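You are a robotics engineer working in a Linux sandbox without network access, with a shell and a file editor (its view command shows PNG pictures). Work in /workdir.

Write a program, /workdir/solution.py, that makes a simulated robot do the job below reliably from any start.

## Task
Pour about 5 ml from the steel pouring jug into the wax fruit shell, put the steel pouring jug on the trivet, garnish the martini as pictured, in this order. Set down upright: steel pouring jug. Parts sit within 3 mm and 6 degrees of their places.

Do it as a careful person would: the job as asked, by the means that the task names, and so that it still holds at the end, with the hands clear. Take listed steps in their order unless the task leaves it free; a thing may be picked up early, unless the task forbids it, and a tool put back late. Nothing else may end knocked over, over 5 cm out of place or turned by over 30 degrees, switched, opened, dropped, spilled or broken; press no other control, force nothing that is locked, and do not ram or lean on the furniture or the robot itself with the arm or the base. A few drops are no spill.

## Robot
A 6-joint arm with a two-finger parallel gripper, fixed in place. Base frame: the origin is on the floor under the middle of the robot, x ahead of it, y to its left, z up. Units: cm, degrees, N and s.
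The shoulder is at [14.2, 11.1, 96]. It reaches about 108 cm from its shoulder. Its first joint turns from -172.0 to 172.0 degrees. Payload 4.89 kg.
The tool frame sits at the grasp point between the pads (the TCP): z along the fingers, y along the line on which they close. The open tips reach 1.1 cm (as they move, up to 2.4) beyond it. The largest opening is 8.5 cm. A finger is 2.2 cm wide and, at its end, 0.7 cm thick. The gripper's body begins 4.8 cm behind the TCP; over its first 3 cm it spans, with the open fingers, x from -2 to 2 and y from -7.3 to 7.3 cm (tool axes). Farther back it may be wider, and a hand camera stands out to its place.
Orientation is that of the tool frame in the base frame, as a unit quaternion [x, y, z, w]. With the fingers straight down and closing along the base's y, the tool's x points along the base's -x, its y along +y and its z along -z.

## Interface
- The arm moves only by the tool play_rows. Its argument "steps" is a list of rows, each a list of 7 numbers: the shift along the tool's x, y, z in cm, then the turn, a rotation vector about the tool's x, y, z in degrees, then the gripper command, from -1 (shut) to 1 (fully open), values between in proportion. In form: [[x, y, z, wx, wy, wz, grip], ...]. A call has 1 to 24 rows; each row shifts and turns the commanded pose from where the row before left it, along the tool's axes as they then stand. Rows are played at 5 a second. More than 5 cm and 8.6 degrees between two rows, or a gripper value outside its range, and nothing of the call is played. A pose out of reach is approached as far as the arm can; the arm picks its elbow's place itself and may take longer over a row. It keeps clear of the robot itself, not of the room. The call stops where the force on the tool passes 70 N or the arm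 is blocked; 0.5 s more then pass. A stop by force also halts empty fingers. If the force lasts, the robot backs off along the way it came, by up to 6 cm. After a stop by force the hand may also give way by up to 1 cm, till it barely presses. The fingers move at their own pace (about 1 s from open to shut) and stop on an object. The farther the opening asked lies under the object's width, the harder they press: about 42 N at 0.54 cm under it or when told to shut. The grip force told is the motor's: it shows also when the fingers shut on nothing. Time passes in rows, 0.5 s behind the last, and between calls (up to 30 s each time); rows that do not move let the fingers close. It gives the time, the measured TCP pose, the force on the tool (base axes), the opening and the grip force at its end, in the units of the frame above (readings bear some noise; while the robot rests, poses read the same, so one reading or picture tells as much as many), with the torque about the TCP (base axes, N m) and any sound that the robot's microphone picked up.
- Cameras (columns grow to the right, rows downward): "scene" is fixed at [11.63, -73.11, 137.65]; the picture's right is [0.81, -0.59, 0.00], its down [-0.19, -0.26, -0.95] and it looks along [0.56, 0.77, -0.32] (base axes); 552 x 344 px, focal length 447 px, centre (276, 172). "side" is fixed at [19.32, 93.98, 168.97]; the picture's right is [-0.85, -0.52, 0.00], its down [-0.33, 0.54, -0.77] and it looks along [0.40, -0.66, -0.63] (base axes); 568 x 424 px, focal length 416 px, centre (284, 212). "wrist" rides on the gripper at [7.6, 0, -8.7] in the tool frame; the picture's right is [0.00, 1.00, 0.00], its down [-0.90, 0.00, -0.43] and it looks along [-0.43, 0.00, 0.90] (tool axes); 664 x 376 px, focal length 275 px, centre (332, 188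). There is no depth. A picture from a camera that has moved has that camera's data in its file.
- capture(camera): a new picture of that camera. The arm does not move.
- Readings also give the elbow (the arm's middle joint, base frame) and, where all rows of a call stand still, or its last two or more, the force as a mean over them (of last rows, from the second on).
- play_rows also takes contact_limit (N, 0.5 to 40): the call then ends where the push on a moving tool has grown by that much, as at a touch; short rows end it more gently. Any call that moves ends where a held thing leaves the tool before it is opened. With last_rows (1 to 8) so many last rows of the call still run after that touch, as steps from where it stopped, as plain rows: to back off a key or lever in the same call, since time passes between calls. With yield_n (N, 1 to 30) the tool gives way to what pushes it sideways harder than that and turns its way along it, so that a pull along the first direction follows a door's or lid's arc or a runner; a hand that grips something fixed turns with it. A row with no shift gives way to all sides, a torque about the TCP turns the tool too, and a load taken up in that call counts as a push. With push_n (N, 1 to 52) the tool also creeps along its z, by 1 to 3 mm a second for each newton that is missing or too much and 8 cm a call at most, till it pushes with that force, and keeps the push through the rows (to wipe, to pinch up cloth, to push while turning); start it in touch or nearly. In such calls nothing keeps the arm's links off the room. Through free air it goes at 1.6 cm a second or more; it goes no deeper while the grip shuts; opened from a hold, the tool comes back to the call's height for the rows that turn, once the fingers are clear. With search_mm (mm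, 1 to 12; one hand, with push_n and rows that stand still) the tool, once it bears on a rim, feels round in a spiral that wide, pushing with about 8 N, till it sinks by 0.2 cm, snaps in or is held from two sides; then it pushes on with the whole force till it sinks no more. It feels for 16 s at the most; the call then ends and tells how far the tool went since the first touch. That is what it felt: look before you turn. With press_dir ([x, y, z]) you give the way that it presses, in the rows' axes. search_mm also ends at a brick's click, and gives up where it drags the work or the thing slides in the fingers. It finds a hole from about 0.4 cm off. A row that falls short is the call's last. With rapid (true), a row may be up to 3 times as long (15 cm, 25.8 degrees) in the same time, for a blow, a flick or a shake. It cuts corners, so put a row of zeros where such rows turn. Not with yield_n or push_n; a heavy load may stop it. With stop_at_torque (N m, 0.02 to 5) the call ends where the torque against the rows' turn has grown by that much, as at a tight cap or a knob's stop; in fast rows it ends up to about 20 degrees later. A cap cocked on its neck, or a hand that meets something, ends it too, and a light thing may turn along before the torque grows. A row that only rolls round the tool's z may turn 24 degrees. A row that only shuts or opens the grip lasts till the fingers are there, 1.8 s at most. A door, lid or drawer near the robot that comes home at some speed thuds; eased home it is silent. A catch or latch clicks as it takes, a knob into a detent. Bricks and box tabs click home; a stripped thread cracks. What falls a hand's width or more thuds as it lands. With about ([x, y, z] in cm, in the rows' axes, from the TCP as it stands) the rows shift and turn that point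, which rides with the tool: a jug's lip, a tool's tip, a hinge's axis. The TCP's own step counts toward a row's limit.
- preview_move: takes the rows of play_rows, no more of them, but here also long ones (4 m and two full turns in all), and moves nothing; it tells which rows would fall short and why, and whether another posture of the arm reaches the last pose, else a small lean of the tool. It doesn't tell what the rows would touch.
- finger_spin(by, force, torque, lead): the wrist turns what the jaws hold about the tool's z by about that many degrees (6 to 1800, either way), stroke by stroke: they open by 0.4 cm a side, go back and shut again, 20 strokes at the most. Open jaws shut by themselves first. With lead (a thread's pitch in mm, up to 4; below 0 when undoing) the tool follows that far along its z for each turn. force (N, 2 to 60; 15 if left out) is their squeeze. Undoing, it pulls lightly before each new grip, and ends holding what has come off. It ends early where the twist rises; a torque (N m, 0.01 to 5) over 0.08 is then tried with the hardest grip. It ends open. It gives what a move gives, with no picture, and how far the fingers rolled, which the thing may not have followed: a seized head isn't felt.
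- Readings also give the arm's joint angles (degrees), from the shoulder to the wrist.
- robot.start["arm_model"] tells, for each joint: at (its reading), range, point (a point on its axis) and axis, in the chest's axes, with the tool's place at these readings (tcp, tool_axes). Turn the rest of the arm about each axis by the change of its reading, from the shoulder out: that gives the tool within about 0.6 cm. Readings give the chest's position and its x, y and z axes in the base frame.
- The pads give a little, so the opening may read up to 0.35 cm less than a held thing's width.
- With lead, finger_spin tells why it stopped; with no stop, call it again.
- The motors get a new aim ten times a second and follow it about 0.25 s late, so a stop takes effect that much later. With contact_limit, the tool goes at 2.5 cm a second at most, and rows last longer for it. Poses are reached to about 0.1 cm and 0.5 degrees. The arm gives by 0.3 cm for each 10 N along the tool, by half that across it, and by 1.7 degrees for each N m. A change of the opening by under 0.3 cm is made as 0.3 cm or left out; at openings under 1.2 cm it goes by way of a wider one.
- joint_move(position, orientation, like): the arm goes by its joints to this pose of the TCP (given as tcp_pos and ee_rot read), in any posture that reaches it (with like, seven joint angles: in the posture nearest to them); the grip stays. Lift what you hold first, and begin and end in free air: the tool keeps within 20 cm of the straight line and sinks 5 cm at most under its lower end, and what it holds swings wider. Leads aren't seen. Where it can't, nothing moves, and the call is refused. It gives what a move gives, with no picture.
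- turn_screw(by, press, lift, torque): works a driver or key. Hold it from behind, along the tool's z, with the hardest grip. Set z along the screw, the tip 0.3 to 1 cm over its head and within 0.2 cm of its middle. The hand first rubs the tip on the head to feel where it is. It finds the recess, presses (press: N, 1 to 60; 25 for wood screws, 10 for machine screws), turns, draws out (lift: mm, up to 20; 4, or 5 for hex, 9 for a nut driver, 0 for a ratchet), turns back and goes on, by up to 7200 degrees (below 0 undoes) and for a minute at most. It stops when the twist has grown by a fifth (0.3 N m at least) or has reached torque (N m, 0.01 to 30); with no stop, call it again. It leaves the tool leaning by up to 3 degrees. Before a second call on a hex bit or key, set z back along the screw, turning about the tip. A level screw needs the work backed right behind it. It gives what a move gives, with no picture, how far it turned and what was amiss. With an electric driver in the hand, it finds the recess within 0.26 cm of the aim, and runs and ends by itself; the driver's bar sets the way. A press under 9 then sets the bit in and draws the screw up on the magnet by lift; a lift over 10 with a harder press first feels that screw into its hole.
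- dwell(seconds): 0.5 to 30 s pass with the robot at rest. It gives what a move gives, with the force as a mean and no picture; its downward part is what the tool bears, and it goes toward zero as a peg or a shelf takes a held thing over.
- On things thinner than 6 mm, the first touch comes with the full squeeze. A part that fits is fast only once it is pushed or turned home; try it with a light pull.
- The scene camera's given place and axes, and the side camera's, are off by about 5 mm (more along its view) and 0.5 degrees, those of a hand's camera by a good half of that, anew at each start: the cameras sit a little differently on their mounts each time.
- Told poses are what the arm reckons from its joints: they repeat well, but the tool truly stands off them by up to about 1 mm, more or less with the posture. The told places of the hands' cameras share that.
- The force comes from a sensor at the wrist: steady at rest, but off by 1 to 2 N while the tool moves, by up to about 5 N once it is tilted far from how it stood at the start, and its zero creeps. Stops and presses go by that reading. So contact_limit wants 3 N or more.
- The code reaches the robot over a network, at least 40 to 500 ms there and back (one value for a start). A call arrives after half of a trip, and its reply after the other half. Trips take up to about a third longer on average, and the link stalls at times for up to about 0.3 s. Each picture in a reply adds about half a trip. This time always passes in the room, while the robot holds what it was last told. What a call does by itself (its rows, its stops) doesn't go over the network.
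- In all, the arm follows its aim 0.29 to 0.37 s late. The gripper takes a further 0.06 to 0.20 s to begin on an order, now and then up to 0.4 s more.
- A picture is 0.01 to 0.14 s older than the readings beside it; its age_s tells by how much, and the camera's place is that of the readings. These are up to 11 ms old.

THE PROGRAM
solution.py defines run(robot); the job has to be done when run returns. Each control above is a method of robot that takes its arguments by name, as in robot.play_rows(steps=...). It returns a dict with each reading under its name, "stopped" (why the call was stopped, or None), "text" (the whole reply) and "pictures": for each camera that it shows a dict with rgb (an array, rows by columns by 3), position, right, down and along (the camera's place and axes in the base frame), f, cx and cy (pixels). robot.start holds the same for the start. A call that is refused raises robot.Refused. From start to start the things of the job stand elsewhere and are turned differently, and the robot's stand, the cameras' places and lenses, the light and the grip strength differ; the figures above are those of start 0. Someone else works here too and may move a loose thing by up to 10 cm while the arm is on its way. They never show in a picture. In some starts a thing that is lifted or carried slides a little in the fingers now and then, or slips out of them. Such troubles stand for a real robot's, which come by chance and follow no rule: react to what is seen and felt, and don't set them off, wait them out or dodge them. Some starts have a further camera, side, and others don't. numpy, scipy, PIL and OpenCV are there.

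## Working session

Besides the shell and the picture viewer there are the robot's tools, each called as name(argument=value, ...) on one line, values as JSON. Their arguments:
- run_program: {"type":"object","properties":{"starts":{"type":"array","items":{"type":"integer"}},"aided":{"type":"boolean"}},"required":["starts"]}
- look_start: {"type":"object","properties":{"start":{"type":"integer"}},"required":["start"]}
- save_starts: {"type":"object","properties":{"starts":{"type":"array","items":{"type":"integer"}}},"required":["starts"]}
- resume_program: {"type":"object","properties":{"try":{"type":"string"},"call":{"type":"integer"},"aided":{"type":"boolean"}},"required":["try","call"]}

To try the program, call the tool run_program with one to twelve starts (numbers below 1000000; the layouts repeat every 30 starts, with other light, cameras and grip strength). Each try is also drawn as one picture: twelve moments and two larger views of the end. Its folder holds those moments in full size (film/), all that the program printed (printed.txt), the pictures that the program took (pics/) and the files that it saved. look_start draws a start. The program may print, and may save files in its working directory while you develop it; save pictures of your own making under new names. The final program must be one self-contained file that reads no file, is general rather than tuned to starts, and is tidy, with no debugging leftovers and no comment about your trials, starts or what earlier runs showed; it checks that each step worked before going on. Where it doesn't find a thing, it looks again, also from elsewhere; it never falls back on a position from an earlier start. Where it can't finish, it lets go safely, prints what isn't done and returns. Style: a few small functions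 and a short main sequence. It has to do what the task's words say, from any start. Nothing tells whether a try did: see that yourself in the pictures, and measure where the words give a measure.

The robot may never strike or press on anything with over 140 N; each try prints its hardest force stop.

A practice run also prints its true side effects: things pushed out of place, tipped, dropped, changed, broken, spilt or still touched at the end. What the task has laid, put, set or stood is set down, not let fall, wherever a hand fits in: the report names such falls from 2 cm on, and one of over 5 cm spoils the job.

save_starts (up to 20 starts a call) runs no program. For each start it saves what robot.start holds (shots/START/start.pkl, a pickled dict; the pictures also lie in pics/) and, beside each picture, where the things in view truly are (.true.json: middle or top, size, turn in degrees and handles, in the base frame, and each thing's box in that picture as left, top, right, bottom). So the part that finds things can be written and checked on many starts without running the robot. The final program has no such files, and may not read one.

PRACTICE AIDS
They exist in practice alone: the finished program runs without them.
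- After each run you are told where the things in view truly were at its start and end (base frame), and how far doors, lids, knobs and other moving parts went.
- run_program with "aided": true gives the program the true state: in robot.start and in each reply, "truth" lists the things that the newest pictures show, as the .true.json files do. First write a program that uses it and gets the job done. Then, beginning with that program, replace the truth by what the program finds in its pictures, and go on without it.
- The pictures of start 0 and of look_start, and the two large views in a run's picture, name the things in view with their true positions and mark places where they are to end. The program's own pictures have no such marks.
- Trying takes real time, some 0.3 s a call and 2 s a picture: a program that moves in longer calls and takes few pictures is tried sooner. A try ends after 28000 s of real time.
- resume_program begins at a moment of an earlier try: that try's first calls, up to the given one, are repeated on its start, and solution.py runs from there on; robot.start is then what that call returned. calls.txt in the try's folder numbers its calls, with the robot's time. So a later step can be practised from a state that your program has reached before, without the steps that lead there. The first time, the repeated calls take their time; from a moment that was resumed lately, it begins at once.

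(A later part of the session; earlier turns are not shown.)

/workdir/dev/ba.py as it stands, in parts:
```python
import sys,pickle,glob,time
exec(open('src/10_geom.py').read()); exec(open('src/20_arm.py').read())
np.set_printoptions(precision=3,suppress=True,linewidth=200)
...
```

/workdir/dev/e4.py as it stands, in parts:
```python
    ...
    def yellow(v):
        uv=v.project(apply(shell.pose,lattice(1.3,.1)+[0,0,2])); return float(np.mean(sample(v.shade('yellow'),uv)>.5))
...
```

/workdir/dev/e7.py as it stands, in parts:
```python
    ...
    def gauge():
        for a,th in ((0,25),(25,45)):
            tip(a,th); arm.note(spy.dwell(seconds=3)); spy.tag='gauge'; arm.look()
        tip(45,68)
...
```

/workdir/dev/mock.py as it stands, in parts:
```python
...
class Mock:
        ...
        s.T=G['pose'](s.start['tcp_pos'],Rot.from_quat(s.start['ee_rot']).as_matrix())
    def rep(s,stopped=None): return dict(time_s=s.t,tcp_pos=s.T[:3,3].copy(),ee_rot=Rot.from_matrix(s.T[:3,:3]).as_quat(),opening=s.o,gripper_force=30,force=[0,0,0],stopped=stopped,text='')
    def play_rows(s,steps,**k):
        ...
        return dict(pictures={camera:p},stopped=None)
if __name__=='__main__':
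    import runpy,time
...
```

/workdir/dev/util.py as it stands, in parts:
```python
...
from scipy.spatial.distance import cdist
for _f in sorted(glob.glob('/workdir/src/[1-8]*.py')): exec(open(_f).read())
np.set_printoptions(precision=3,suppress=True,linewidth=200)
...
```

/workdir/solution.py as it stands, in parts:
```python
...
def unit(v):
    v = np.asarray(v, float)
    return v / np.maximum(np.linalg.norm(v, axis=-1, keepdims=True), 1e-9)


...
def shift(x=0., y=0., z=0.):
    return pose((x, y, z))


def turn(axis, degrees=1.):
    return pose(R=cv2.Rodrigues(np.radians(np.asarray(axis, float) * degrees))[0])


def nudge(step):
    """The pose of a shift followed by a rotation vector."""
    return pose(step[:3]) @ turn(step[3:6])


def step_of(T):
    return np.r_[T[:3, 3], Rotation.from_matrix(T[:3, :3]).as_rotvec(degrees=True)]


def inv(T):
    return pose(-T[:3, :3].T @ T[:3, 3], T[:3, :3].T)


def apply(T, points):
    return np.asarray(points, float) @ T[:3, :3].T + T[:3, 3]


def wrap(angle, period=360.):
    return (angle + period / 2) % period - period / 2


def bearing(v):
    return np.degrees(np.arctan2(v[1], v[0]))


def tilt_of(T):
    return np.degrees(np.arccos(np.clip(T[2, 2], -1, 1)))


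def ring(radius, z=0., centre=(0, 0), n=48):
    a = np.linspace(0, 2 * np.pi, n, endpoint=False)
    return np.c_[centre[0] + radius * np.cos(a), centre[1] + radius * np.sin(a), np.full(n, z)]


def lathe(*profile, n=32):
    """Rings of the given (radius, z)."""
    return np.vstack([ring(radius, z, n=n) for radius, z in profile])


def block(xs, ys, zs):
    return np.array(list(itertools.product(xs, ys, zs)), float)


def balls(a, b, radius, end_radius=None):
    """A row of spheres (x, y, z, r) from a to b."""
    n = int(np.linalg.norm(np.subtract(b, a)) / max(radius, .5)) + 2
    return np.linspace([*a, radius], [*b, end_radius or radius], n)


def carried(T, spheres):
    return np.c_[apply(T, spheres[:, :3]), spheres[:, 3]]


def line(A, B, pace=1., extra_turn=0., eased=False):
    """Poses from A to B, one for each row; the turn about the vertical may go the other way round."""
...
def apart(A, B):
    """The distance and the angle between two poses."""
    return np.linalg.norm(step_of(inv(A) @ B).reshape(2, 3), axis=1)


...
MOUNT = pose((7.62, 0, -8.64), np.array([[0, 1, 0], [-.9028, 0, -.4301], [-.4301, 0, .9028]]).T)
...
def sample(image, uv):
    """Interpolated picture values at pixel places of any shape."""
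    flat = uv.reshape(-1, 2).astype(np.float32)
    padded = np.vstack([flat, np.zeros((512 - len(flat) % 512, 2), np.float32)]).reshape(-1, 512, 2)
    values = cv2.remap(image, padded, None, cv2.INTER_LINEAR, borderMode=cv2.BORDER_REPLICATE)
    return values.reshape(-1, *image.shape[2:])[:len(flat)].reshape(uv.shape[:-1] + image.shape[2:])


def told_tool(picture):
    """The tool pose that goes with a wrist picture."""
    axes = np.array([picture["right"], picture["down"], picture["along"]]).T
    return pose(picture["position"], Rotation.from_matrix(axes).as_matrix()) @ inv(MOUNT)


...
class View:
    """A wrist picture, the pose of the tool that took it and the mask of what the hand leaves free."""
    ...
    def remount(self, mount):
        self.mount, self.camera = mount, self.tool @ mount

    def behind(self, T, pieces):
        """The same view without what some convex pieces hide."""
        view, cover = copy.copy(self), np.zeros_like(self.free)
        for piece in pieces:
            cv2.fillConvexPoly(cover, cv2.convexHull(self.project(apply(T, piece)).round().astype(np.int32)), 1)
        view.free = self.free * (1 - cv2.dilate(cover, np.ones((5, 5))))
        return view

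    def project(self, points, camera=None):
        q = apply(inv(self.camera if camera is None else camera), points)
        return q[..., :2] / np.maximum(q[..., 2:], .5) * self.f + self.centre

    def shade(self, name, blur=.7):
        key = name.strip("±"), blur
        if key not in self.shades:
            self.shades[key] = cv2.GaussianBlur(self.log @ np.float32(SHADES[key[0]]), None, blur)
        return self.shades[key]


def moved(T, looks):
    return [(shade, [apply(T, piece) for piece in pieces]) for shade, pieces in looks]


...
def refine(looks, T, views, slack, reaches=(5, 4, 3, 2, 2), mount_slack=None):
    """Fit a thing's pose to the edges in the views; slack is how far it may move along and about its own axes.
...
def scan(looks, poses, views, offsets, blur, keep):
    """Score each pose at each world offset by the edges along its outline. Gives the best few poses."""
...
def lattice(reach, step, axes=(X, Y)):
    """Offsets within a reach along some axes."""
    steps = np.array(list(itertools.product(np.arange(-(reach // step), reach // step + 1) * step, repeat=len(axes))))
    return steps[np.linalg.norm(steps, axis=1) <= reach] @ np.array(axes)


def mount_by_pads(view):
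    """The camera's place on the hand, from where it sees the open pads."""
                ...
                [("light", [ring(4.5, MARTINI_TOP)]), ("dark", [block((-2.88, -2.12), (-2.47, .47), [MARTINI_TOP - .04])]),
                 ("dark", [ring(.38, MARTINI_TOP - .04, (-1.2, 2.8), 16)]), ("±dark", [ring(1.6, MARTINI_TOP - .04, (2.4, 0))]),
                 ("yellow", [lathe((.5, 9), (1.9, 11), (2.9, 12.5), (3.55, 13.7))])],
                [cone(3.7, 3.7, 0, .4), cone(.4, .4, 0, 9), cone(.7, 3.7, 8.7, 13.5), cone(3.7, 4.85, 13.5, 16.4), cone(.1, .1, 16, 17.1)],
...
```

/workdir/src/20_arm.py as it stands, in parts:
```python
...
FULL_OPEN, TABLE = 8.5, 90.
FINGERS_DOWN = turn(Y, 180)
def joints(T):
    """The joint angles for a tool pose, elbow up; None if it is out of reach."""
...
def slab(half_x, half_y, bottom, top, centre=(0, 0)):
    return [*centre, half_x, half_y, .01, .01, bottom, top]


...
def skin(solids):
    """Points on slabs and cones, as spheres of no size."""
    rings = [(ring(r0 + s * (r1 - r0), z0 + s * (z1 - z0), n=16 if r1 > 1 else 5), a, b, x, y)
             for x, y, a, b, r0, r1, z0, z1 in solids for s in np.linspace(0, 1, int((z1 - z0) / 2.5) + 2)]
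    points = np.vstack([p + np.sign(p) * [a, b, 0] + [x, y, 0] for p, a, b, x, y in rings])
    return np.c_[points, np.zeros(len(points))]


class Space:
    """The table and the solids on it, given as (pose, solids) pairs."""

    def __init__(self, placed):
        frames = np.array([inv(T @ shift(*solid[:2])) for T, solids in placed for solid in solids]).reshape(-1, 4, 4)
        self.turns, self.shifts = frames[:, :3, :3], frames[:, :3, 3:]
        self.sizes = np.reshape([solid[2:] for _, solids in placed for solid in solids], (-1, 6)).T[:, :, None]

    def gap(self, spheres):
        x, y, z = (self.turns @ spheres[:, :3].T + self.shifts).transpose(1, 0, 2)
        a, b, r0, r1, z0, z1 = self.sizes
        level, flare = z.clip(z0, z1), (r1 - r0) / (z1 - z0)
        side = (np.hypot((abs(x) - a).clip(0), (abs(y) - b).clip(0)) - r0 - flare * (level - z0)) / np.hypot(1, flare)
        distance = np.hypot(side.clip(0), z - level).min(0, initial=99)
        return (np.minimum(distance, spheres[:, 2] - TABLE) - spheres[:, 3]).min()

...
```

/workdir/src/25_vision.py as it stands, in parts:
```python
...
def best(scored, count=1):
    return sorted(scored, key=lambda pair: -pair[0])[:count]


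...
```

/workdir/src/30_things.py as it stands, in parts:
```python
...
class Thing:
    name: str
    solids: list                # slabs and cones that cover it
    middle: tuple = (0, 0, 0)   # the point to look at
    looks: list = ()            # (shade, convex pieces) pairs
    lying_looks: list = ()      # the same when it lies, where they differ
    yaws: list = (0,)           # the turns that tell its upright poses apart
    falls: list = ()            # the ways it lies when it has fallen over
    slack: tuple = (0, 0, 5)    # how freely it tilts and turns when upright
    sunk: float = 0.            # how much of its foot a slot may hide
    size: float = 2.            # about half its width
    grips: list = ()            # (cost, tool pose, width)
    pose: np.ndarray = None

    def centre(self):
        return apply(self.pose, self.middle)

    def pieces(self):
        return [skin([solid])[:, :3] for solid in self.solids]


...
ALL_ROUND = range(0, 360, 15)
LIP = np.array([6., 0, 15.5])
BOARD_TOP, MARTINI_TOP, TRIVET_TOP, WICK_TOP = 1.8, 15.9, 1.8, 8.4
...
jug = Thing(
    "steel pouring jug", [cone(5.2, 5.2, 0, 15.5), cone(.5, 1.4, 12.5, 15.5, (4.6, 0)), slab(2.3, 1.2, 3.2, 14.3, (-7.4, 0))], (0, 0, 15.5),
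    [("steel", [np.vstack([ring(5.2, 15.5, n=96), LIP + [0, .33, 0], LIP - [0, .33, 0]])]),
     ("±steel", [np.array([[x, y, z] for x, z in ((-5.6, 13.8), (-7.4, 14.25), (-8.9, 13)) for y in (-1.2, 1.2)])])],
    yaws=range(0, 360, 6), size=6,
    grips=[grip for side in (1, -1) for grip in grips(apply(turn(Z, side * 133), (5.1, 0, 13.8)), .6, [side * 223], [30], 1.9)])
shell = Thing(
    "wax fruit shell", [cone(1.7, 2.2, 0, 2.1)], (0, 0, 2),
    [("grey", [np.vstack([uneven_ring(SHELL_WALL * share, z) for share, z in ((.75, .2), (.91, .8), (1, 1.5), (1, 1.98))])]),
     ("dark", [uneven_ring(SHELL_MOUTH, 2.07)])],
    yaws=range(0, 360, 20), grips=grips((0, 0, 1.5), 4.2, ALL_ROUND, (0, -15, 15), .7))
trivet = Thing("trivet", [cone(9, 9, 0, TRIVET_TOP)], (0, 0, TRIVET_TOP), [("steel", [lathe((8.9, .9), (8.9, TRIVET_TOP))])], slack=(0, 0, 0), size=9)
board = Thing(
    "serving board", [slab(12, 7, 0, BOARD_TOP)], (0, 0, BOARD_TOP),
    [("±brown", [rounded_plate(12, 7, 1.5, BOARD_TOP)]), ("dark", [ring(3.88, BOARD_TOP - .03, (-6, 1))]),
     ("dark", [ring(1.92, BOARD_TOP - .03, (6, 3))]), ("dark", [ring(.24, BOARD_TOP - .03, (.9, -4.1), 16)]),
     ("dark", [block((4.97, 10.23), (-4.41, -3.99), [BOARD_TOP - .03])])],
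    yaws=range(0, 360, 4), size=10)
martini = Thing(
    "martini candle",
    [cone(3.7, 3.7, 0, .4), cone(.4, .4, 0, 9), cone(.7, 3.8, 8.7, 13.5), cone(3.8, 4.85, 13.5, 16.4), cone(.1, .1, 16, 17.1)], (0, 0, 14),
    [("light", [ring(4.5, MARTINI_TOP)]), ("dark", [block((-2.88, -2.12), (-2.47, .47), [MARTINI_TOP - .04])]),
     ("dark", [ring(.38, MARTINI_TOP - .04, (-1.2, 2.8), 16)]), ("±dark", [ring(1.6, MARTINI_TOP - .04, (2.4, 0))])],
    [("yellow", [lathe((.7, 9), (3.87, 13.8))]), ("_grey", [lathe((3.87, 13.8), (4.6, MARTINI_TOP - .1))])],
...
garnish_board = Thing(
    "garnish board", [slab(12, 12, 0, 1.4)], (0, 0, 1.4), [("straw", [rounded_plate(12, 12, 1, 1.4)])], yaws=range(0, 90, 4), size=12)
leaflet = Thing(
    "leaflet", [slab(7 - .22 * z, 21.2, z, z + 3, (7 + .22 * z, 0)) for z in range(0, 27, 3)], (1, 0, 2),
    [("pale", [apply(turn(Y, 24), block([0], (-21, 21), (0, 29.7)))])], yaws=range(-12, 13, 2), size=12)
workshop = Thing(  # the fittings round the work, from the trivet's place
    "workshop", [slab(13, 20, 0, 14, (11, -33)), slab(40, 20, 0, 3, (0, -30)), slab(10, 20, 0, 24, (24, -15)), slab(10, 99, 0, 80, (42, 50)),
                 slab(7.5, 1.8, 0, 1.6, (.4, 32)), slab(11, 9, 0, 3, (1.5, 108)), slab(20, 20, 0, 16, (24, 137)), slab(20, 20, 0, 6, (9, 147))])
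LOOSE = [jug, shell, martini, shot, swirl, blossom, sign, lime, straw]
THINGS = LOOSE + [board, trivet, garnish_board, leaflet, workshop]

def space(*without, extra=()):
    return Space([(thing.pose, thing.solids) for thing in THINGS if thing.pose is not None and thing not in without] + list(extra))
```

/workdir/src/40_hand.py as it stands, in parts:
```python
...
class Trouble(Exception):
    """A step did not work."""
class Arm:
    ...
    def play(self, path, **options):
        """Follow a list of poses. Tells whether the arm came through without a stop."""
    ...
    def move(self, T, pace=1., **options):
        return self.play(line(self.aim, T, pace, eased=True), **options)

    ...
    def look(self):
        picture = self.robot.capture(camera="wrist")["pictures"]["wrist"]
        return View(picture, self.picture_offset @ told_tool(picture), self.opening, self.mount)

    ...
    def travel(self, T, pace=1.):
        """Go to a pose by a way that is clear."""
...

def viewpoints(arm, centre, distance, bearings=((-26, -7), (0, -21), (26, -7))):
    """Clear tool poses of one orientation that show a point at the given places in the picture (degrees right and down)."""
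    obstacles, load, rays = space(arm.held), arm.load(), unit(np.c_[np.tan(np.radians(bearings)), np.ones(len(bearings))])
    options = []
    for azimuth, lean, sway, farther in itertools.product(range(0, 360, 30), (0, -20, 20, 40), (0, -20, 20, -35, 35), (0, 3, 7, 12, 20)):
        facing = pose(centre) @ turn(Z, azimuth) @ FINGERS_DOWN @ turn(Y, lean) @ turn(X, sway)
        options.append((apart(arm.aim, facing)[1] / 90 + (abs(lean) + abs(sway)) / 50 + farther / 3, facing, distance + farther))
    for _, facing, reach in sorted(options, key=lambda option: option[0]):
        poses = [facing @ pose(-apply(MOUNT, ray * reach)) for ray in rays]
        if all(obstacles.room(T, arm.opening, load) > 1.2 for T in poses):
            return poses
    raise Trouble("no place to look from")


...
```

View /workdir/dev/m.png

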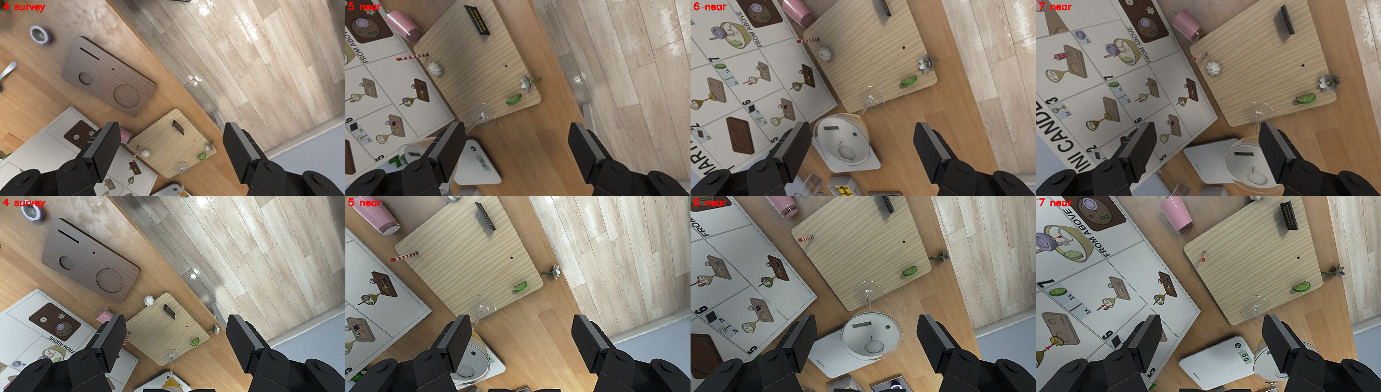

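```bash
cd /workdir && python - <<'E'
s=open('src/30_things.py').read()
s=s.replace("lying_looks: list = ()      # the same when it lies, where they differ","side_looks: list = ()       # the same when it lies or is seen from the side, where they differ")
s=s.replace("    pose: np.ndarray = None\n","    pose: np.ndarray = None\n    sure: bool = False          # whether a close look has borne the pose out\n")
s=s.replace('''("±dark", [ring(1.6, MARTINI_TOP - .04, (2.4, 0))])],''','''("±dark", [ring(1.6, MARTINI_TOP - .04, (2.4, 0))]),
     ("_yellow", [lathe((.7, 9), (3.87, 13.8))])],''')
i=s.index("def space(")
s=s[:i]+'''def space(*without):
    """What the arm must keep clear of; till the tall things are found, that is all up to their height."""
    unseen = [] if jug.sure and martini.sure else [(shift(130, 0, TABLE), [slab(105, 200, 0, 19)])]
    return Space(placed(*without) + unseen)


def placed(*without):
    return [(thing.pose, thing.solids) for thing in THINGS if thing.pose is not None and thing not in without]
'''
open('src/30_things.py','w').write(s)

s=open('src/20_arm.py').read()
s=s.replace('''    def __init__(self, placed):
''','''    def __init__(self, placed, table=TABLE):
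        self.table = table
''').replace("spheres[:, 2] - TABLE)","spheres[:, 2] - self.table)")
open('src/20_arm.py','w').write(s)

s=open('src/40_hand.py').read()
s=s.replace('''        return View(picture, self.picture_offset @ told_tool(picture), self.opening, self.mount)''',
'''        view = View(picture, self.picture_offset @ told_tool(picture), self.opening, self.mount)
        view.held, view.hold = self.held, self.hold
        return view''')
i=s.index("def viewpoints(")
s=s[:i]+'''def viewpoints(arm, centre, distance, bearings, subject=None):
    """Clear tool poses of one orientation that show a point at the given places in the picture (degrees right and down)."""
    obstacles, load, screens = space(arm.held), arm.load(), Space(placed(arm.held, subject, workshop))
    eyes = -apply(MOUNT, unit(np.c_[np.tan(np.radians(bearings)), np.ones(len(bearings))])[:, None] * (distance + np.c_[[0, 3, 7, 12, 20]]))
    options = []
    for azimuth, lean, sway in itertools.product(range(0, 360, 30), (0, -20, 20, 40), (0, -20, 20, -35, 35)):
        facing = pose(centre) @ turn(Z, azimuth) @ FINGERS_DOWN @ turn(Y, lean) @ turn(X, sway)
        cameras = apply(facing, eyes[:, 0] + MOUNT[:3, 3])
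        hidden = np.mean([screens.gap(balls(centre + 2.5 * unit(camera - centre), camera, .8)) < 0 for camera in cameras])
        cost = apart(arm.aim, facing)[1] / 90 + (abs(lean) + abs(sway)) / 50 + 4 * hidden
        options += [(cost + 1.3 * k, [facing @ pose(eye) for eye in eyes[:, k]]) for k in range(5)]
    for _, poses in sorted(options, key=lambda option: option[0]):
        if all(obstacles.room(T, arm.opening, load) > 1.2 for T in poses):
            return poses
    raise Trouble("no place to look from")


def views_from(arm, poses, pace=1.):
    views = []
    for T in poses:
        arm.travel(T, pace)
        views.append(arm.look())
    return views


def views_on_arrival(arm, T, pace=1.):
    """Go to a pose, looking from both sides of it on the way and from the pose itself."""
    obstacles, load = space(arm.held), arm.load()
    sides = sorted((shift(z=1.5) @ T @ shift(-2, side) for side in (-6, 6)), key=lambda P: apart(arm.aim, P)[0])
    return views_from(arm, [P for P in sides if obstacles.room(P, arm.opening, load) > .8] + [T], pace)
'''
open('src/40_hand.py','w').write(s)
E
cat > src/50_find.py <<'E'


# ---------------------------------------------------------------- finding things

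CLOSE, WIDE = ((-26, -7), (0, -21), (26, -7)), ((-20, -14), (0, -4), (20, -14))
LEAST_SUPPORT = .36


def ways_to_rest(thing):
    """Upright and fallen: the looks, the turns and the slack in tilt and turn."""
    upright = thing.looks, [turn(Z, yaw) for yaw in thing.yaws], thing.slack
    turns = [turn(Z, heading) @ fall for fall in thing.falls for heading in range(0, 360, 15)]
    return [upright] + [(thing.side_looks or thing.looks, turns, (6, 6, 8 * (len(thing.falls) > 1)))] * bool(turns)


def looks_from(thing, T, view):
    from_side = apply(inv(T), view.camera[:3, 3])[2] < thing.middle[2] + 3
    return thing.side_looks if thing.side_looks and from_side else thing.looks


def unhidden(views, thing):
    """The views without what other things in front of a thing hide."""
    centre = thing.centre()
    for view in views:
        depth = apply(inv(view.camera), centre)[2] + (thing.size > 8) * 30
        for other in LOOSE:
            T = view.tool @ view.hold if other is view.held else other.pose
            if other is not thing and T is not None:
                pieces = [(piece, apply(inv(view.camera) @ T, piece)[:, 2]) for piece in other.pieces() if apply(T, piece)[:, 2].max() > centre[2]]
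                view = view.behind(T, [piece for piece, depths in pieces if depths.min() > .5 and depths.mean() < depth])
        yield view


def above_slot(views, thing, T):
    views = [copy.copy(view) for view in views]
    for view in views:
        view.floor = T[2, 3] + thing.sunk + .15 if thing.sunk and tilt_of(T) < 20 else 0.
    return views


def fit(thing, views, reach=1.2):
    """The support and the pose of the best fit of a thing, in any of its ways to rest, near where it is thought to be."""
    views, found = list(unhidden(views, thing)), []
    for fallen, (looks, turns, slack) in enumerate(ways_to_rest(thing)):
        poses = [pose(thing.centre()) @ R @ inv(pose(thing.middle)) for R in turns]
        shown = above_slot(views, thing, poses[0])
        for _, T in best([scan(looks, T, shown, lattice(reach, reach / 3.1, (X, Y, Z)), 3) for T in poses], 3):
            support, T = refine(looks, T, shown, [.4, .4, .4, *slack], (7, 5, 4, 3, 2, 2))
            found.append((support * (1 if not fallen else .95 if tilt_of(T) > 15 else .7), T))
    return best(found)[0]


def refit(thing, views):
    """Correct the pose of a thing that should not have moved."""
    looks, _, slack = ways_to_rest(thing)[-1 if tilt_of(thing.pose) > 15 else 0]
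    looks = looks_from(thing, thing.pose, views[-1]) if looks is thing.looks else looks
    views = above_slot(unhidden(views, thing), thing, thing.pose)
    guess = scan(looks, thing.pose, views, lattice(.46, .15, (X, Y, Z)), 2)[1]
    support, T = refine(looks, guess, views, [.2, .2, .2, *np.multiply(slack, .4)])
    log("refit", thing.name, support, step_of(inv(thing.pose) @ T), len(views))
    if support < LEAST_SUPPORT * .7:
        raise Trouble(f"the {thing.name} is not where it was")
    thing.pose = T


def sweep(thing, views, places, count=5):
    """The supports and poses of the likeliest finds of a thing around some places (x, y), on the table or on a board."""
    step, blur = (.4, 2) if thing.size < 4 else (.7, 3) if thing.size < 8 else (1, 4)
    offsets = np.vstack([lattice(7, step) + height * Z for height in ((.2, 1.4) if thing in LOOSE[1:] else (0,))])
    found, kept, others = [], [], Space(placed(thing, board, garnish_board, trivet), 0)
    for looks, turns, _ in ways_to_rest(thing):
        poses = [R @ inv(pose(thing.middle)) for R in turns[::2 if len(turns) < 30 else 3]]
        poses = [shift(z=TABLE - apply(T, np.vstack(thing.pieces()))[:, 2].min()) @ T for T in poses]
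        shown = above_slot(views, thing, poses[0])
        for x, y in places:
            found += best([scan(looks, shift(x, y) @ T, shown, offsets, blur) for T in poses], 2)
    for _, thing.pose in best(found, len(found)):
        new = all(np.linalg.norm(thing.centre() - apply(T, thing.middle)) > 2.5 for _, T in kept)
        if new and len(kept) < count and others.gap(np.r_[thing.centre(), 0][None]) > .5:
            kept.append(fit(thing, views, max(1.2, step * 2.5)))
    thing.pose = None
    log("sweep", thing.name, *[np.r_[s, apply(T, thing.middle)] for s, T in best(kept, 2)])
    return best(kept, count)


def around(centre, reach):
    return centre[:2] + lattice(reach, 9.8)[:, :2]


def inspect(arm, thing):
    """Look closely at where a thing is thought to be. Gives the views if it is there."""
    views = views_from(arm, viewpoints(arm, thing.centre(), 11 + 2.1 * thing.size, CLOSE, thing))
    support, T = fit(thing, views)
    log("inspect", thing.name, support, T[:3, 3] - thing.pose[:3, 3], tilt_of(T))
    thing.sure = support > LEAST_SUPPORT
    thing.pose = T if thing.sure else None
    return views if thing.sure else None


def work_area():
    """Spots that cover the part of the table where the things stand."""
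    return apply(trivet.pose, block((-22,), (15, 42, 68, 94), (0,))) if trivet.pose is not None else block((65, 85), (-35, -10), (TABLE,))


def locate(arm, thing):
    """Get a close fix on a thing, searching round its last place and then the whole work area if need be. Gives the close views."""
    last = work_area()[-1] if thing.pose is None else np.r_[thing.centre()[:2], TABLE]
    views = thing.pose is not None and inspect(arm, thing)
    spots = iter([last, *(last + lattice(11, 11)[[0, 4, 1, 3]]), *sorted(work_area(), key=lambda spot: np.linalg.norm(spot - last))])
    while not views:
        spot = next(spots, None)
        if spot is None:
            raise Trouble(f"the {thing.name} was not found")
        wide = views_from(arm, viewpoints(arm, spot, 26 + 2 * thing.size, WIDE))
        for support, T in sweep(thing, wide, around(spot, 15), 4)[:2]:
            if support > LEAST_SUPPORT and not views:
                thing.pose = T
                views = inspect(arm, thing)
    return views


def spot(thing, views, places):
    """Take the best find of a thing in some views, if it is a good one."""
    thing.pose = next((T for support, T in sweep(thing, views, places) if support > LEAST_SUPPORT), None)


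def survey(arm):
    """Find everything, from far and then from nearer."""
    views = views_from(arm, [shift(52, y, 127) @ FINGERS_DOWN @ turn(Y, -10) for y in (-34, -18)])
    arm.mount = nudge(np.median([step_of(mount_by_pads(view) @ inv(MOUNT)) for view in views], 0)) @ MOUNT
    for view in views:
        view.remount(arm.mount)
    spot(trivet, views, around(np.array([76, -28]), 30))
    if trivet.pose is None:
        locate(arm, trivet)
    workshop.pose, leaflet.pose = trivet.pose, trivet.pose @ shift(-4, 63)
    views = views[1:] + [views_from(arm, viewpoints(arm, place, 46, [(0, -10)]))[0] for place in work_area()]
    arm.mount = nudge(np.median([step_of(mount_by_pads(view) @ inv(MOUNT)) for view in views], 0)) @ MOUNT
    for view in views:
        view.remount(arm.mount)
    everywhere = apply(trivet.pose, block(np.arange(-32, 0, 9.8), np.arange(5, 120, 9.8), [0]))[:, :2]
    spot(leaflet, views, around(leaflet.centre(), 15))
    for thing in jug, garnish_board, board, shell:
        spot(thing, views, everywhere)
    if garnish_board.pose is None:
        locate(arm, garnish_board)
    middle = garnish_board.centre()
    views = views[3:] + [view for y in (-5, 9) for view in views_from(arm, viewpoints(arm, middle + y * Y, 36, WIDE[::2]))]
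    for thing in martini, shot, lime, straw, sign, swirl, blossom:
        spot(thing, views, around(middle, 28 if thing is martini else 22))
    for thing in martini, board, jug, *(thing for thing in LOOSE if thing.pose is None):
        locate(arm, thing)
E
cat > src/60_place.py <<'E'


# ---------------------------------------------------------------- picking and placing

@dataclass
class Seat:
    thing: Thing
    base: Thing
    mouth: np.ndarray       # the thing's pose on the base as it begins to enter
    depth: float
    period: int = 15        # the turn after which it sits the same
    askew: float = 0.       # the cost of setting it down at other turns; 0 if it doesn't go in then

    def pose(self, yaw=0., height=0.):
        """The thing's pose at a height over its seat."""
        return self.base.pose @ self.mouth @ turn(Z, yaw) @ shift(z=height - self.depth)

    def yaws(self):
        misses = {yaw: abs(wrap(yaw, self.period)) for yaw in ALL_ROUND}
        return [(self.askew * (miss > 0) * (1 + miss / 90), yaw) for yaw, miss in misses.items() if self.askew or not miss]


ON_TRIVET = Seat(jug, trivet, shift(z=TRIVET_TOP), 0)
GARNISH = [Seat(martini, board, shift(-6, 1, BOARD_TOP), .3, 360, 3),
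           Seat(shot, board, shift(6, 3, BOARD_TOP), .5),
           Seat(swirl, shot, shift(z=WICK_TOP), 2.7),
           Seat(blossom, board, shift(.9, -4.1, BOARD_TOP), 1.1, 60, .3),
           Seat(sign, board, shift(7.6, -4.2, BOARD_TOP), 1., 180),
           Seat(straw, martini, shift(-1.2, 2.8, MARTINI_TOP), 1.2),
           Seat(lime, martini, shift(-2.5, -1, MARTINI_TOP) @ turn(Z, 90), .7, 180),
           Seat(shell, martini, shift(2.4, 0, MARTINI_TOP), .5, 360, .2)]
PADS = shift(z=.5)
PACE = {jug: .7, shell: .5, martini: .7}


def back_off(thing):
    return shift(z=-max(4., 1.3 * thing.size))


def gap_for(width):
    return width + 1.6


def access(thing, *without):
    """A measure of how freely the hand gets at a thing by a grip: below 0 if it doesn't."""
    hard, soft = Space(placed(thing)), Space(placed(thing, board, garnish_board, *without), 0)

    def room(T, width):
        poses = T, T @ back_off(thing), shift(z=3) @ T
        if any(hard.room(P, opening) < .08 for P, opening in [(T, width), *((P, gap_for(width)) for P in poses)]):
            return -1.
        return min(soft.room(P, gap_for(width)) for P in poses)
    return room


def plan(arm, seat):
    """The grip on a thing and its turn in the seat that suit the hand best."""
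    thing, options = seat.thing, []
    at_start, at_seat = access(thing), access(thing, seat.base)
    for cost, grip, width in thing.grips:
        A = thing.pose @ grip
        room = at_start(A, width)
        for yaw_cost, yaw in seat.yaws() if room > 0 else ():
            effort = apart(arm.aim, A)[1] / 400 + apart(A, seat.pose(yaw) @ grip)[1] / 300 + 6 * abs(A[2, 1])
            options.append((cost + yaw_cost + effort, room, grip, width, yaw))
    choice, least = None, np.inf
    for cost, room, grip, width, yaw in sorted(options, key=lambda option: option[0]):
        if cost < least:
            room = min(room, at_seat(seat.pose(yaw) @ grip, width), 1.5)
            if room > 0 and cost + 1.5 * (1.5 - room) < least:
                choice, least = (grip, width, yaw), cost + 1.5 * (1.5 - room)
    if choice is None:
        raise Trouble(f"no way to get hold of the {thing.name}")
    log("plan", thing.name, least, step_of(inv(FINGERS_DOWN) @ choice[0]), choice[1:])
    return choice


def pick(arm, thing, grip, width):
    arm.grip(gap_for(width))
    refit(thing, views_on_arrival(arm, thing.pose @ grip @ back_off(thing)))
    if not arm.move(thing.pose @ grip, .4, contact_limit=6):
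        arm.move(arm.aim @ back_off(thing), .4)
        raise Trouble(f"the hand met something on its way to the {thing.name}")
    landing = step_of(inv(thing.pose @ grip) @ arm.tool)
    arm.grip(width - .6)
    log("gripped", thing.name, landing, arm.opening, arm.reading["gripper_force"], arm.reading["force"])
    arm.held, arm.hold, arm.origin = thing, inv(grip @ nudge(landing * [1, 0, 1, 0, 1, 0])), thing.pose
    if not -.6 < arm.opening - width < .5 or arm.reading["gripper_force"] < 8:
        let_go(arm)
        raise Trouble(f"the fingers missed the {thing.name}")
    thing.pose = None
    if not arm.move(shift(z=thing.sunk + 2.5) @ arm.aim, .25):
        raise Trouble(f"the {thing.name} did not come up")
    log("lifted", arm.opening, arm.reading["gripper_force"], arm.reading["force"])
    arm.look()


def let_go(arm):
    thing, arm.held = arm.held, None
    thing.pose = arm.tool @ arm.hold
    arm.grip(gap_for(arm.opening))
    arm.move(arm.aim @ back_off(thing), .4)


def lower(arm, T):
    """Creep down to a pose till something bears. Gives the height left."""
    arm.play(line(arm.aim, T, .022), contact_limit=4)
    return arm.tool[2, 3] - T[2, 3]


def insert(arm, seat, yaw):
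    """Carry the held thing to its seat and lower it in, trying round the spot if it lands on the rim."""
    thing, pace = seat.thing, PACE.get(seat.thing, 1.)

    def tool(height):
        return seat.pose(yaw, height) @ inv(arm.hold)
    refit(seat.base, views_on_arrival(arm, tool(seat.depth + 2.5), pace))
    for offset in np.vstack([[0, 0, 0], ring(.17, n=6), ring(.33, n=12)]):
        if not arm.move(pose(offset) @ tool(seat.depth + .6), .25):
            raise Trouble(f"the arm was stopped: {arm.reading['stopped']}")
        left = lower(arm, pose(offset) @ tool(-.4)) - .4
        log("lowered", thing.name, offset[:2], "left", left, (arm.tool - tool(0))[:2, 3], arm.reading["force"], arm.reading["torque"], arm.reading["stopped"])
        if left < max(.17, seat.depth * .35):
            arm.look()
            return let_go(arm)
        arm.move(shift(z=seat.depth + .6 - left) @ arm.aim, .25)
    raise Trouble(f"the {thing.name} does not go in")


def put_back(arm):
    """Set down what the hand holds where it was taken from."""
    if arm.held and arm.reading["gripper_force"] > 8 and arm.opening > .05:
        T = arm.origin @ inv(arm.hold)
        arm.travel(shift(z=arm.held.sunk + 2.5) @ T, PACE.get(arm.held, 1.))
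        lower(arm, shift(z=-.5) @ T)
    if arm.held:
        let_go(arm)


def is_seated(seat, views):
    if np.linalg.norm(seat.thing.centre() - apply(seat.pose(), seat.thing.middle)) > 1.5:
        return False
    refit(seat.base, views)
    D = inv(seat.pose()) @ seat.thing.pose
    log("seated", seat.thing.name, D[:3, 3], tilt_of(D), wrap(bearing(D[:, 0]), seat.period))
    return np.linalg.norm(D[:3, 3]) < .3 and tilt_of(D) < 6 and (seat.askew < 1 or abs(wrap(bearing(D[:, 0]), seat.period)) < 4)


def assemble(arm, seat):
    """Bring a thing to its seat and see that it sits there."""
    for _ in range(3):
        if is_seated(seat, locate(arm, seat.thing)):
            return
        grip, width, yaw = plan(arm, seat)
        pick(arm, seat.thing, grip, width)
        insert(arm, seat, yaw)
    raise Trouble(f"the {seat.thing.name} does not sit right")
E
cat > src/70_pour.py <<'E'


# ---------------------------------------------------------------- pouring

LEVELS = np.arange(.35, 2.05, .02)
RADII = np.interp(LEVELS, (.35, .6, .9, 1.1, 1.5, 1.8, 2.05), (.4, .8, 1.08, 1.18, 1.3, 1.36, 1.41))
VOLUMES = np.cumsum(np.pi * RADII ** 2 * .02)
ENOUGH, READY_TILT, FIRST_TILT, LAST_TILT = 4.5, 68., 78.5, 92.


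def fit_hold(arm, view, looks, slack, reaches=(7, 5, 3, 2, 2)):
    support, T = refine(moved(inv(PADS) @ arm.hold, looks), view.tool @ PADS, [view], slack, reaches)
    log("hold", support, step_of(inv(view.tool @ PADS) @ T))
    arm.hold = inv(view.tool) @ T @ inv(PADS) @ arm.hold


def wall_colours(view):
    """How yellow the shell's inner wall is, level by level, where the view shows it."""
    view = view.behind(view.tool @ view.hold, jug.looks[0][1])
    support, T = refine(shell.looks, shell.pose, [view], [.1, .1, .02, 0, 0, 0])
    if support < LEAST_SUPPORT * .7:
        raise Trouble(f"the {shell.name} is not where it was")
    wall, eye = np.array([ring(r, z) for r, z in zip(RADII, LEVELS)]), apply(inv(T), view.camera[:3, 3])
    mouth = wall + (eye - wall) * ((2.1 - wall[..., 2:]) / (eye[2] - wall[..., 2:]))
    uv = view.project(apply(T, wall))
    shown = (np.linalg.norm(mouth[..., :2], axis=-1) < 1.25) & (sample(view.free, uv) > .9)
    return np.where(shown, sample(view.shade("yellow", 1.2), uv), np.nan)


class Gauge:
    """Tells the wax in the shell (ml) by the level up to which its wall has turned yellow."""
    empty = None

    def read(self, view):
        colours = wall_colours(view)
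        self.empty = np.nanmedian(colours) if self.empty is None else self.empty
        votes = np.cumsum(np.nansum(np.tanh((colours - self.empty - .12) / .06), axis=1))
        return VOLUMES[votes.argmax()] if votes.max() > 10 else 0.


def over_shell(heading, side, tilt, above=0.):
    """The jug's pose with its lip over the shell, rolled so that the camera sees past it."""
    height = max(3.1, .8 + LIP[2] * np.cos(np.radians(tilt)) - .45 * np.sin(np.radians(tilt))) + above
    lip = shift(-.25 + (above > 0) * min(4, .7 * (height - 3.1)), side * .75, height)
    return pose(shell.pose[:3, 3]) @ turn(Z, heading) @ lip @ turn(Y, tilt) @ turn(Z, side * 18) @ pose(-LIP)


def plan_pour():
    """The grip on the jug's rim, the side it is on and the heading to pour in."""
    obstacles, reach, options = space(jug), access(jug), []
    for (_, grip, width), side in zip(jug.grips, (1, -1)):
        load = carried(inv(grip), skin(jug.solids))
        for heading in ALL_ROUND if reach(jug.pose @ grip, width) > .3 else ():
            stages = (0, 2.5), (35, 2.5), (READY_TILT, 2.5), (FIRST_TILT - 3,), (86,)
            if all(obstacles.room(over_shell(heading, side, *stage) @ grip, width, load) > .3 for stage in stages):
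                options.append((-abs(wrap(heading - bearing(shell.centre() - jug.centre()))), grip, width, side, heading))
    if not options:
        raise Trouble("no room to pour")
    return best(options)[0][1:]


def dribble(arm, tool, gauge):
    """Tip the jug in short nods, a little farther each time, till the shell holds enough."""
    tilt, poured = FIRST_TILT, gauge.read(arm.look())
    while poured < ENOUGH or gauge.read(arm.look()) < ENOUGH - .2:
        if tilt > LAST_TILT or not arm.play([tool(tilt - less) for less in [1.5] + [0] * 5 + [1.5] + [3] * 5]):
            raise Trouble("the pour was cut short")
        before, poured = poured, gauge.read(arm.look())
        log("nod", tilt, poured)
        tilt += .4 if poured == 0 else .1 * (poured - before) + .2 * (poured - before < .4)


def pour(arm, gauge):
    for thing in trivet, shell, jug:
        locate(arm, thing)
    grip, width, side, heading = plan_pour()
    pick(arm, jug, grip, width)
    fit_hold(arm, arm.look(), [jug.looks[0], ("yellow", [ring(4.95, .9)])], [.15, .05, .1, 1, 1.5, 2], (14, 10, 7, 5, 3, 2, 2))

    def tool(tilt, above=0.):
        return over_shell(heading, side, tilt, above) @ inv(arm.hold)

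    def swing(start, end):
        return arm.play([tool(start + (end - start) * share, 2.5) for share in np.sin(np.linspace(0, np.pi / 2, 24)[1:]) ** 2])
    arm.travel(tool(0, 2.5), PACE[jug])
    try:
        swing(0, READY_TILT)
        view = arm.look()
        fit_hold(arm, view, jug.looks[:1], [.03, .02, .03, .3, .3, .3])
        wall_colours(view)
        arm.move(tool(FIRST_TILT - 3), .3)
        dribble(arm, tool, gauge)
    finally:
        arm.move(tool(READY_TILT, 2.5), .3)
        swing(READY_TILT, 0)


def park_jug(arm):
    if arm.held is not jug:
        return assemble(arm, ON_TRIVET)
    fit_hold(arm, arm.look(), [jug.looks[0], ("yellow", [ring(4.95, .9)])], [.15, .05, .1, 1, 1.5, 2])
    reach, grip = access(jug, trivet), inv(arm.hold)
    options = [(min(reach(ON_TRIVET.pose(yaw) @ grip, .6), 1.5) - apart(arm.aim, ON_TRIVET.pose(yaw) @ grip)[1] / 300, yaw) for yaw in ALL_ROUND]
    T = ON_TRIVET.pose(best(options)[0][1]) @ grip
    arm.travel(shift(z=3) @ T, PACE[jug])
    arm.move(shift(z=.8) @ T, .25)
    log("jug down", lower(arm, shift(z=-.6) @ T))
    let_go(arm)
    locate(arm, jug)
E
cat > src/80_main.py <<'E'


# ---------------------------------------------------------------- the job

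def attempt(arm, step, *arguments):
    """Do a step, beginning it anew after trouble. Tells whether it was done."""
    for _ in range(3):
        try:
            step(arm, *arguments)
            return True
        except Trouble as trouble:
            print(trouble)
            put_back(arm)
    return False


def run(robot):
    arm = Arm(robot)
    attempt(arm, survey)
    attempt(arm, pour, Gauge())
    attempt(arm, park_jug)
    for seat in GARNISH:
        attempt(arm, assemble, seat)
    arm.travel(shift(45, 20, 125) @ FINGERS_DOWN)
E
cat > dev/spy.py <<'E'


import pickle,time,traceback,builtins
np.set_printoptions(precision=2,suppress=True,linewidth=250)
SPY=None
def log(*a):
    f=lambda x: '%.2f'%x if isinstance(x,(float,np.floating)) else str(np.round(np.array(x,float),2)) if isinstance(x,(list,tuple)) else str(x)
    builtins.print('%4.0f v%d c%d'%(SPY.t,SPY.n,SPY.calls),*map(f,a),file=open('log.txt','a'))
def print(*a,**k):
    log('PRINT',*a); builtins.print('[%.0f]'%SPY.t,*a,**k)
class Spy:
    def __init__(s,robot):
        s.t=0; s.r=robot; s.start=robot.start; s.Refused=robot.Refused; s.truth={}; s.last=robot.start; s.note(robot.start); s.n=0; s.calls=0; s.arm=None
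    def note(s,rep):
        s.t=rep.get('time_s',s.t+.4)
        for t in rep.get('truth',[]): s.truth[t['name']]=t
    def capture(s,camera):
        rep=s.r.capture(camera=camera); s.note(rep); s.n+=1; s.calls+=1; arm=s.arm
        tag='/'.join(f.name for f in traceback.extract_stack()[:-2] if f.name in globals() and f.name not in('run','_run','attempt','views_from'))
        extra=dict(mount=arm.mount,offset=arm.picture_offset,held=arm.held and arm.held.name,hold=arm.hold,poses={t.name:t.pose for t in THINGS})
        pickle.dump(dict(rep,t=s.t,tag=tag,last={k:v for k,v in s.last.items() if k not in('pictures','truth')},all=s.truth,**extra),open(f'v{s.n:03d}.pkl','wb'))
        return rep
    def __getattr__(s,name):
        def call(**kw):
            s.last=getattr(s.r,name)(**kw); s.note(s.last); s.calls+=1
            if s.last.get('stopped') and not 'contact_limit' in kw or 'sound' in s.last: log('STOP',s.last.get('stopped'),s.last.get('sound'),s.last.get('opening'),s.last.get('gripper_force'))
            return s.last
        return call
_Arm=Arm
class Arm(_Arm):
    def __init__(s,robot):
        global SPY
        SPY=Spy(robot); SPY.arm=s; _Arm.__init__(s,SPY)
E
cat > build.sh <<'E'
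#!/bin/sh
cd /workdir; cat src/[1-8]*.py dev/spy.py "$@" > solution.py
E
chmod +x build.sh; grep -n "pictures" runs/016_start10/calls.txt | head -3; head -8 runs/016_start10/calls.txt; python - <<'E'
import pickle
r=pickle.load(open('/workdir/runs/016_start10/v005.pkl','rb')); print({k:(v if k!='text' else v[:600]) for k,v in r['last'].items()})
E
```

```text
1 5.1 s play_rows
2 5.2 s capture
3 7.6 s play_rows
4 7.7 s capture
5 10.0 s play_rows
6 10.1 s capture
7 12.4 s play_rows
8 12.5 s capture
{'stopped': None, 'text': "time_s: 14.8\ntcp_pos: [39.77, 62.74, 113.89]\nee_rot: [-0.499, 0.866, -0.001, 0.001]\nforce: [0.3, -0.2, 0.1]\ntorque: [0.03, 0.07, -0.01]\nopening: 8.53\ngripper_force: 0.1\njoint angles: [50.9, 29.8, 0.0, 52.6, 82.4, 90.1, -9.0]\nelbow: [18.8, 16.8, 132.91]\njoints allow a turn about the tool's z of: [180.0, -160.0]\nchest position: [0.02, 0.0, 96.0]\nchest axes: [[1.0, 0.0, 0.0], [0.0, 1.0, -0.0001], [0.0, 0.0001, 1.0]]", 'time_s': 14.8, 'tcp_pos': [39.77, 62.74, 113.89], 'ee_rot': [-0.499, 0.866, -0.001, 0.001], 'force': [0.3, -0.2, 0.1], 'torque': [0.03, 0.07, -0.01], 'opening': 8.53, 'gripper_force': 0.1, 'joint angles': [50.9, 29.8, 0.0, 52.6, 82.4, 90.1, -9.0], 'elbow': [18.8, 16.8, 132.91], "joints allow a turn about the tool's z of": [180.0, -160.0], 'chest position': [0.02, 0.0, 96.0], 'chest axes': [[1.0, 0.0, 0.0], [0.0, 1.0, -0.0001], [0.0, 0.0001, 1.0]]}
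```

```bash
cd /workdir && cat > dev/mock2.py <<'E'
import sys,os,time,glob,traceback
sys.path.insert(0,'/workdir/dev')
from mock import *
def one(k,verbose=False):
    G={}
    for f in sorted(glob.glob('/workdir/src/[1-8]*.py')): exec(compile(open(f).read(),f,'exec'),G)
    g=type('g',(),{k:staticmethod(v) if callable(v) else v for k,v in G.items() if not k.startswith('__')})
    m=Mock(k,G); T={t['name']:t for t in m.start['truth']}; true={}
    for th in g.THINGS:
        t=T.get(th.name)
        if t and 'centre' in t and 'size' in t and th not in(g.leaflet,g.trivet,g.garnish_board):
            P=g.pose(t['centre'])@g.turn(g.Z,t['yaw'])@g.turn(g.Y,t['tilt'])@g.shift(z=-t['size'][2]/2)
            if th is g.jug: P=P@g.shift(2.15)
            if th is g.lime: P=P@g.turn(g.Z,90)
            if th is g.martini and t['tilt']>10: P=g.shift(z=.05+90-g.apply(P,np.vstack(th.pieces()))[:,2].min())@P
            true[th]=P
    c=T['trivet'].get('top') or T['trivet']['centre']
    true[g.trivet]=g.shift(c[0],c[1],90); true[g.leaflet]=g.shift(c[0]-3,c[1]+63,90); true[g.garnish_board]=true[g.sign]@g.shift(-6.5,8.5,-.4)
    true.setdefault(g.straw,true[g.sign]@g.shift(1.9,17,-.2))
    out=[]; 
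    G['log']=lambda *a: (verbose and print(round(m.t),*a), a[0]=='plan' and out.append('%s:%.1f'%(a[1].split()[-1][:4] if 'candle' not in a[1] else a[1][:4],a[2])))
    G['print']=lambda *a: out.append('!'+' '.join(map(str,a)))
    G['sweep']=lambda th,v,p,count=5:[(.8,true[th])]
    G['fit']=lambda th,v,reach=1:(.8,true[th])
    G['refit']=lambda th,v:None
    G['fit_hold']=lambda *a,**k:None; G['check_hold']=lambda *a,**k:None; G['wall_colours']=lambda *a:None; G['mount_by_pads']=lambda v:g.MOUNT
    def read(s,*a): s.n=getattr(s,'n',0)+1; return s.n*.8
    G['Gauge'].read=read
    def lower(arm,P,*a,**k): arm.move(g.shift(z=.4)@P); return .4
    G['lower']=lower
    lg=G['let_go']
    def let_go(arm):
        th=arm.held; true[th]=arm.tool@arm.hold; m.w=0; lg(arm)
    G['let_go']=let_go
    pk=G['pick']; m.w=0
    def pick(arm,th,grip,width,*a): m.w=width; pk(arm,th,grip,width,*a)
    G['pick']=pick
    rep=m.rep
    def rep2(stopped=None): m.o=max(m.o,m.w); return rep(stopped)
    m.rep=rep2
    t0=time.time()
    try: G['run'](m)
    except Exception: out.append(traceback.format_exc()[-600:])
    return 'start %d t %d pics %d cpu %d '%(k,m.t,m.pics,time.time()-t0)+' '.join(out)
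if __name__=='__main__':
    np.set_printoptions(precision=2,suppress=True,linewidth=200)
    ks=[int(a) for a in sys.argv[1:] if a!='-v'] or range(30)
    if '-v' in sys.argv: print(one(ks[0],True))
    else:
        import multiprocessing as mp
        with mp.Pool(2) as p:
            for r in p.imap(one,ks): print(r,flush=True)
E
OMP_NUM_THREADS=1 timeout 500 python dev/mock2.py 0 1 4 5
```

```text
start 0 t 165 pics 54 cpu 32 !no clear way for the arm !no clear way for the arm !no clear way for the arm !no clear way for the arm !no clear way for the arm !no clear way for the arm !no clear way for the arm !no clear way for the arm !no clear way for the arm !no clear way for the arm !no clear way for the arm !no clear way for the arm !no clear way for the arm !no clear way for the arm !no clear way for the arm stra:0.6 ~~~^^^^^^^^^^^^^^^^^^^^^
  File "/workdir/src/80_main.py", line 9, in attempt
    step(arm, *arguments)
    ~~~~^^^^^^^^^^^^^^^^^
  File "/workdir/src/60_place.py", line 156, in assemble
    insert(arm, seat, yaw)
    ~~~~~~^^^^^^^^^^^^^^^^
  File "/workdir/src/60_place.py", line 122, in insert
    log("lowered", thing.name, offset[:2], "left", left, (arm.tool - tool(0))[:2, 3], arm.reading["force"], arm.reading["torque"], arm.reading["stopped"])
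                                                                                                            ~~~~~~~~~~~^^^^^^^^^^
KeyError: 'torque'

start 1 t 79 pics 37 cpu 6 !no clear way for the arm !no clear way for the arm !no clear way for the arm jug:0.9 *arguments)
    ~~~~^^^^^^^^^^^^^^^^^
  File "/workdir/src/70_pour.py", line 100, in park_jug
    return assemble(arm, ON_TRIVET)
  File "/workdir/src/60_place.py", line 156, in assemble
    insert(arm, seat, yaw)
    ~~~~~~^^^^^^^^^^^^^^^^
  File "/workdir/src/60_place.py", line 122, in insert
    log("lowered", thing.name, offset[:2], "left", left, (arm.tool - tool(0))[:2, 3], arm.reading["force"], arm.reading["torque"], arm.reading["stopped"])
                                                                                                            ~~~~~~~~~~~^^^^^^^^^^
KeyError: 'torque'

start 4 t 155 pics 54 cpu 2 mart:4.8 ~~~^^^^^^^^^^^^^^^^^^^^^
  File "/workdir/src/80_main.py", line 9, in attempt
    step(arm, *arguments)
    ~~~~^^^^^^^^^^^^^^^^^
  File "/workdir/src/60_place.py", line 156, in assemble
    insert(arm, seat, yaw)
    ~~~~~~^^^^^^^^^^^^^^^^
  File "/workdir/src/60_place.py", line 122, in insert
    log("lowered", thing.name, offset[:2], "left", left, (arm.tool - tool(0))[:2, 3], arm.reading["force"], arm.reading["torque"], arm.reading["stopped"])
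                                                                                                            ~~~~~~~~~~~^^^^^^^^^^
KeyError: 'torque'

start 5 t 165 pics 53 cpu 2 mart:0.4 ~~~^^^^^^^^^^^^^^^^^^^^^
  File "/workdir/src/80_main.py", line 9, in attempt
    step(arm, *arguments)
    ~~~~^^^^^^^^^^^^^^^^^
  File "/workdir/src/60_place.py", line 156, in assemble
    insert(arm, seat, yaw)
    ~~~~~~^^^^^^^^^^^^^^^^
  File "/workdir/src/60_place.py", line 122, in insert
    log("lowered", thing.name, offset[:2], "left", left, (arm.tool - tool(0))[:2, 3], arm.reading["force"], arm.reading["torque"], arm.reading["stopped"])
                                                                                                            ~~~~~~~~~~~^^^^^^^^^^
KeyError: 'torque'
```

```bash
cd /workdir && sed -i "s/force=\[0,0,0\],stopped/force=[0,0,0],torque=[0,0,0],stopped/" dev/mock.py && python - <<'E'
s=open('dev/mock2.py').read()
s=s.replace("    t0=time.time()\n","""    rt=G['route']
    def route(A,B,o,load,ob,pace):
        r=rt(A,B,o,load,ob,pace)
        if r is None and verbose:
            print('NOROUTE',[f.name for f in traceback.extract_stack()[5:-1]],A[:3,3],g.joints(A),ob.room(A,o,load),B[:3,3],g.joints(B),ob.room(B,o,load)); raise SystemExit
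        return r
    G['route']=route
    t0=time.time()
""")
open('dev/mock2.py','w').write(s)
E
python dev/mock2.py 0 -v | tail -3; python dev/mock2.py 1 -v | tail -3
```

```text
130 jug down 0.4
138 inspect steel pouring jug 0.8 [0. 0. 0.] 0.0
NOROUTE ['locate', 'inspect', 'views_from', 'travel'] [ 81.73 -19.22 117.61] [-26.92  28.58  55.65 102.21  81.09 154.5 ] 9.268715930249257 [ 67.18  50.47 110.41] [  26.96   26.78   72.97  126.31   80.84 -154.43] 4.981114884679923
40 inspect steel pouring jug 0.8 [0. 0. 0.] 0.0
46 inspect trivet 0.8 [0. 0. 0.] 0.0
NOROUTE ['locate', 'inspect', 'views_from', 'travel'] [ 77.41  -6.47 108.69] [-15.95  29.98  59.91  89.89  90.   164.05] 7.791616417983787 [50.29 10.84 98.39] [   5.36    5.33  107.37  100.8   106.2  -142.94] 2.737093583036019
```

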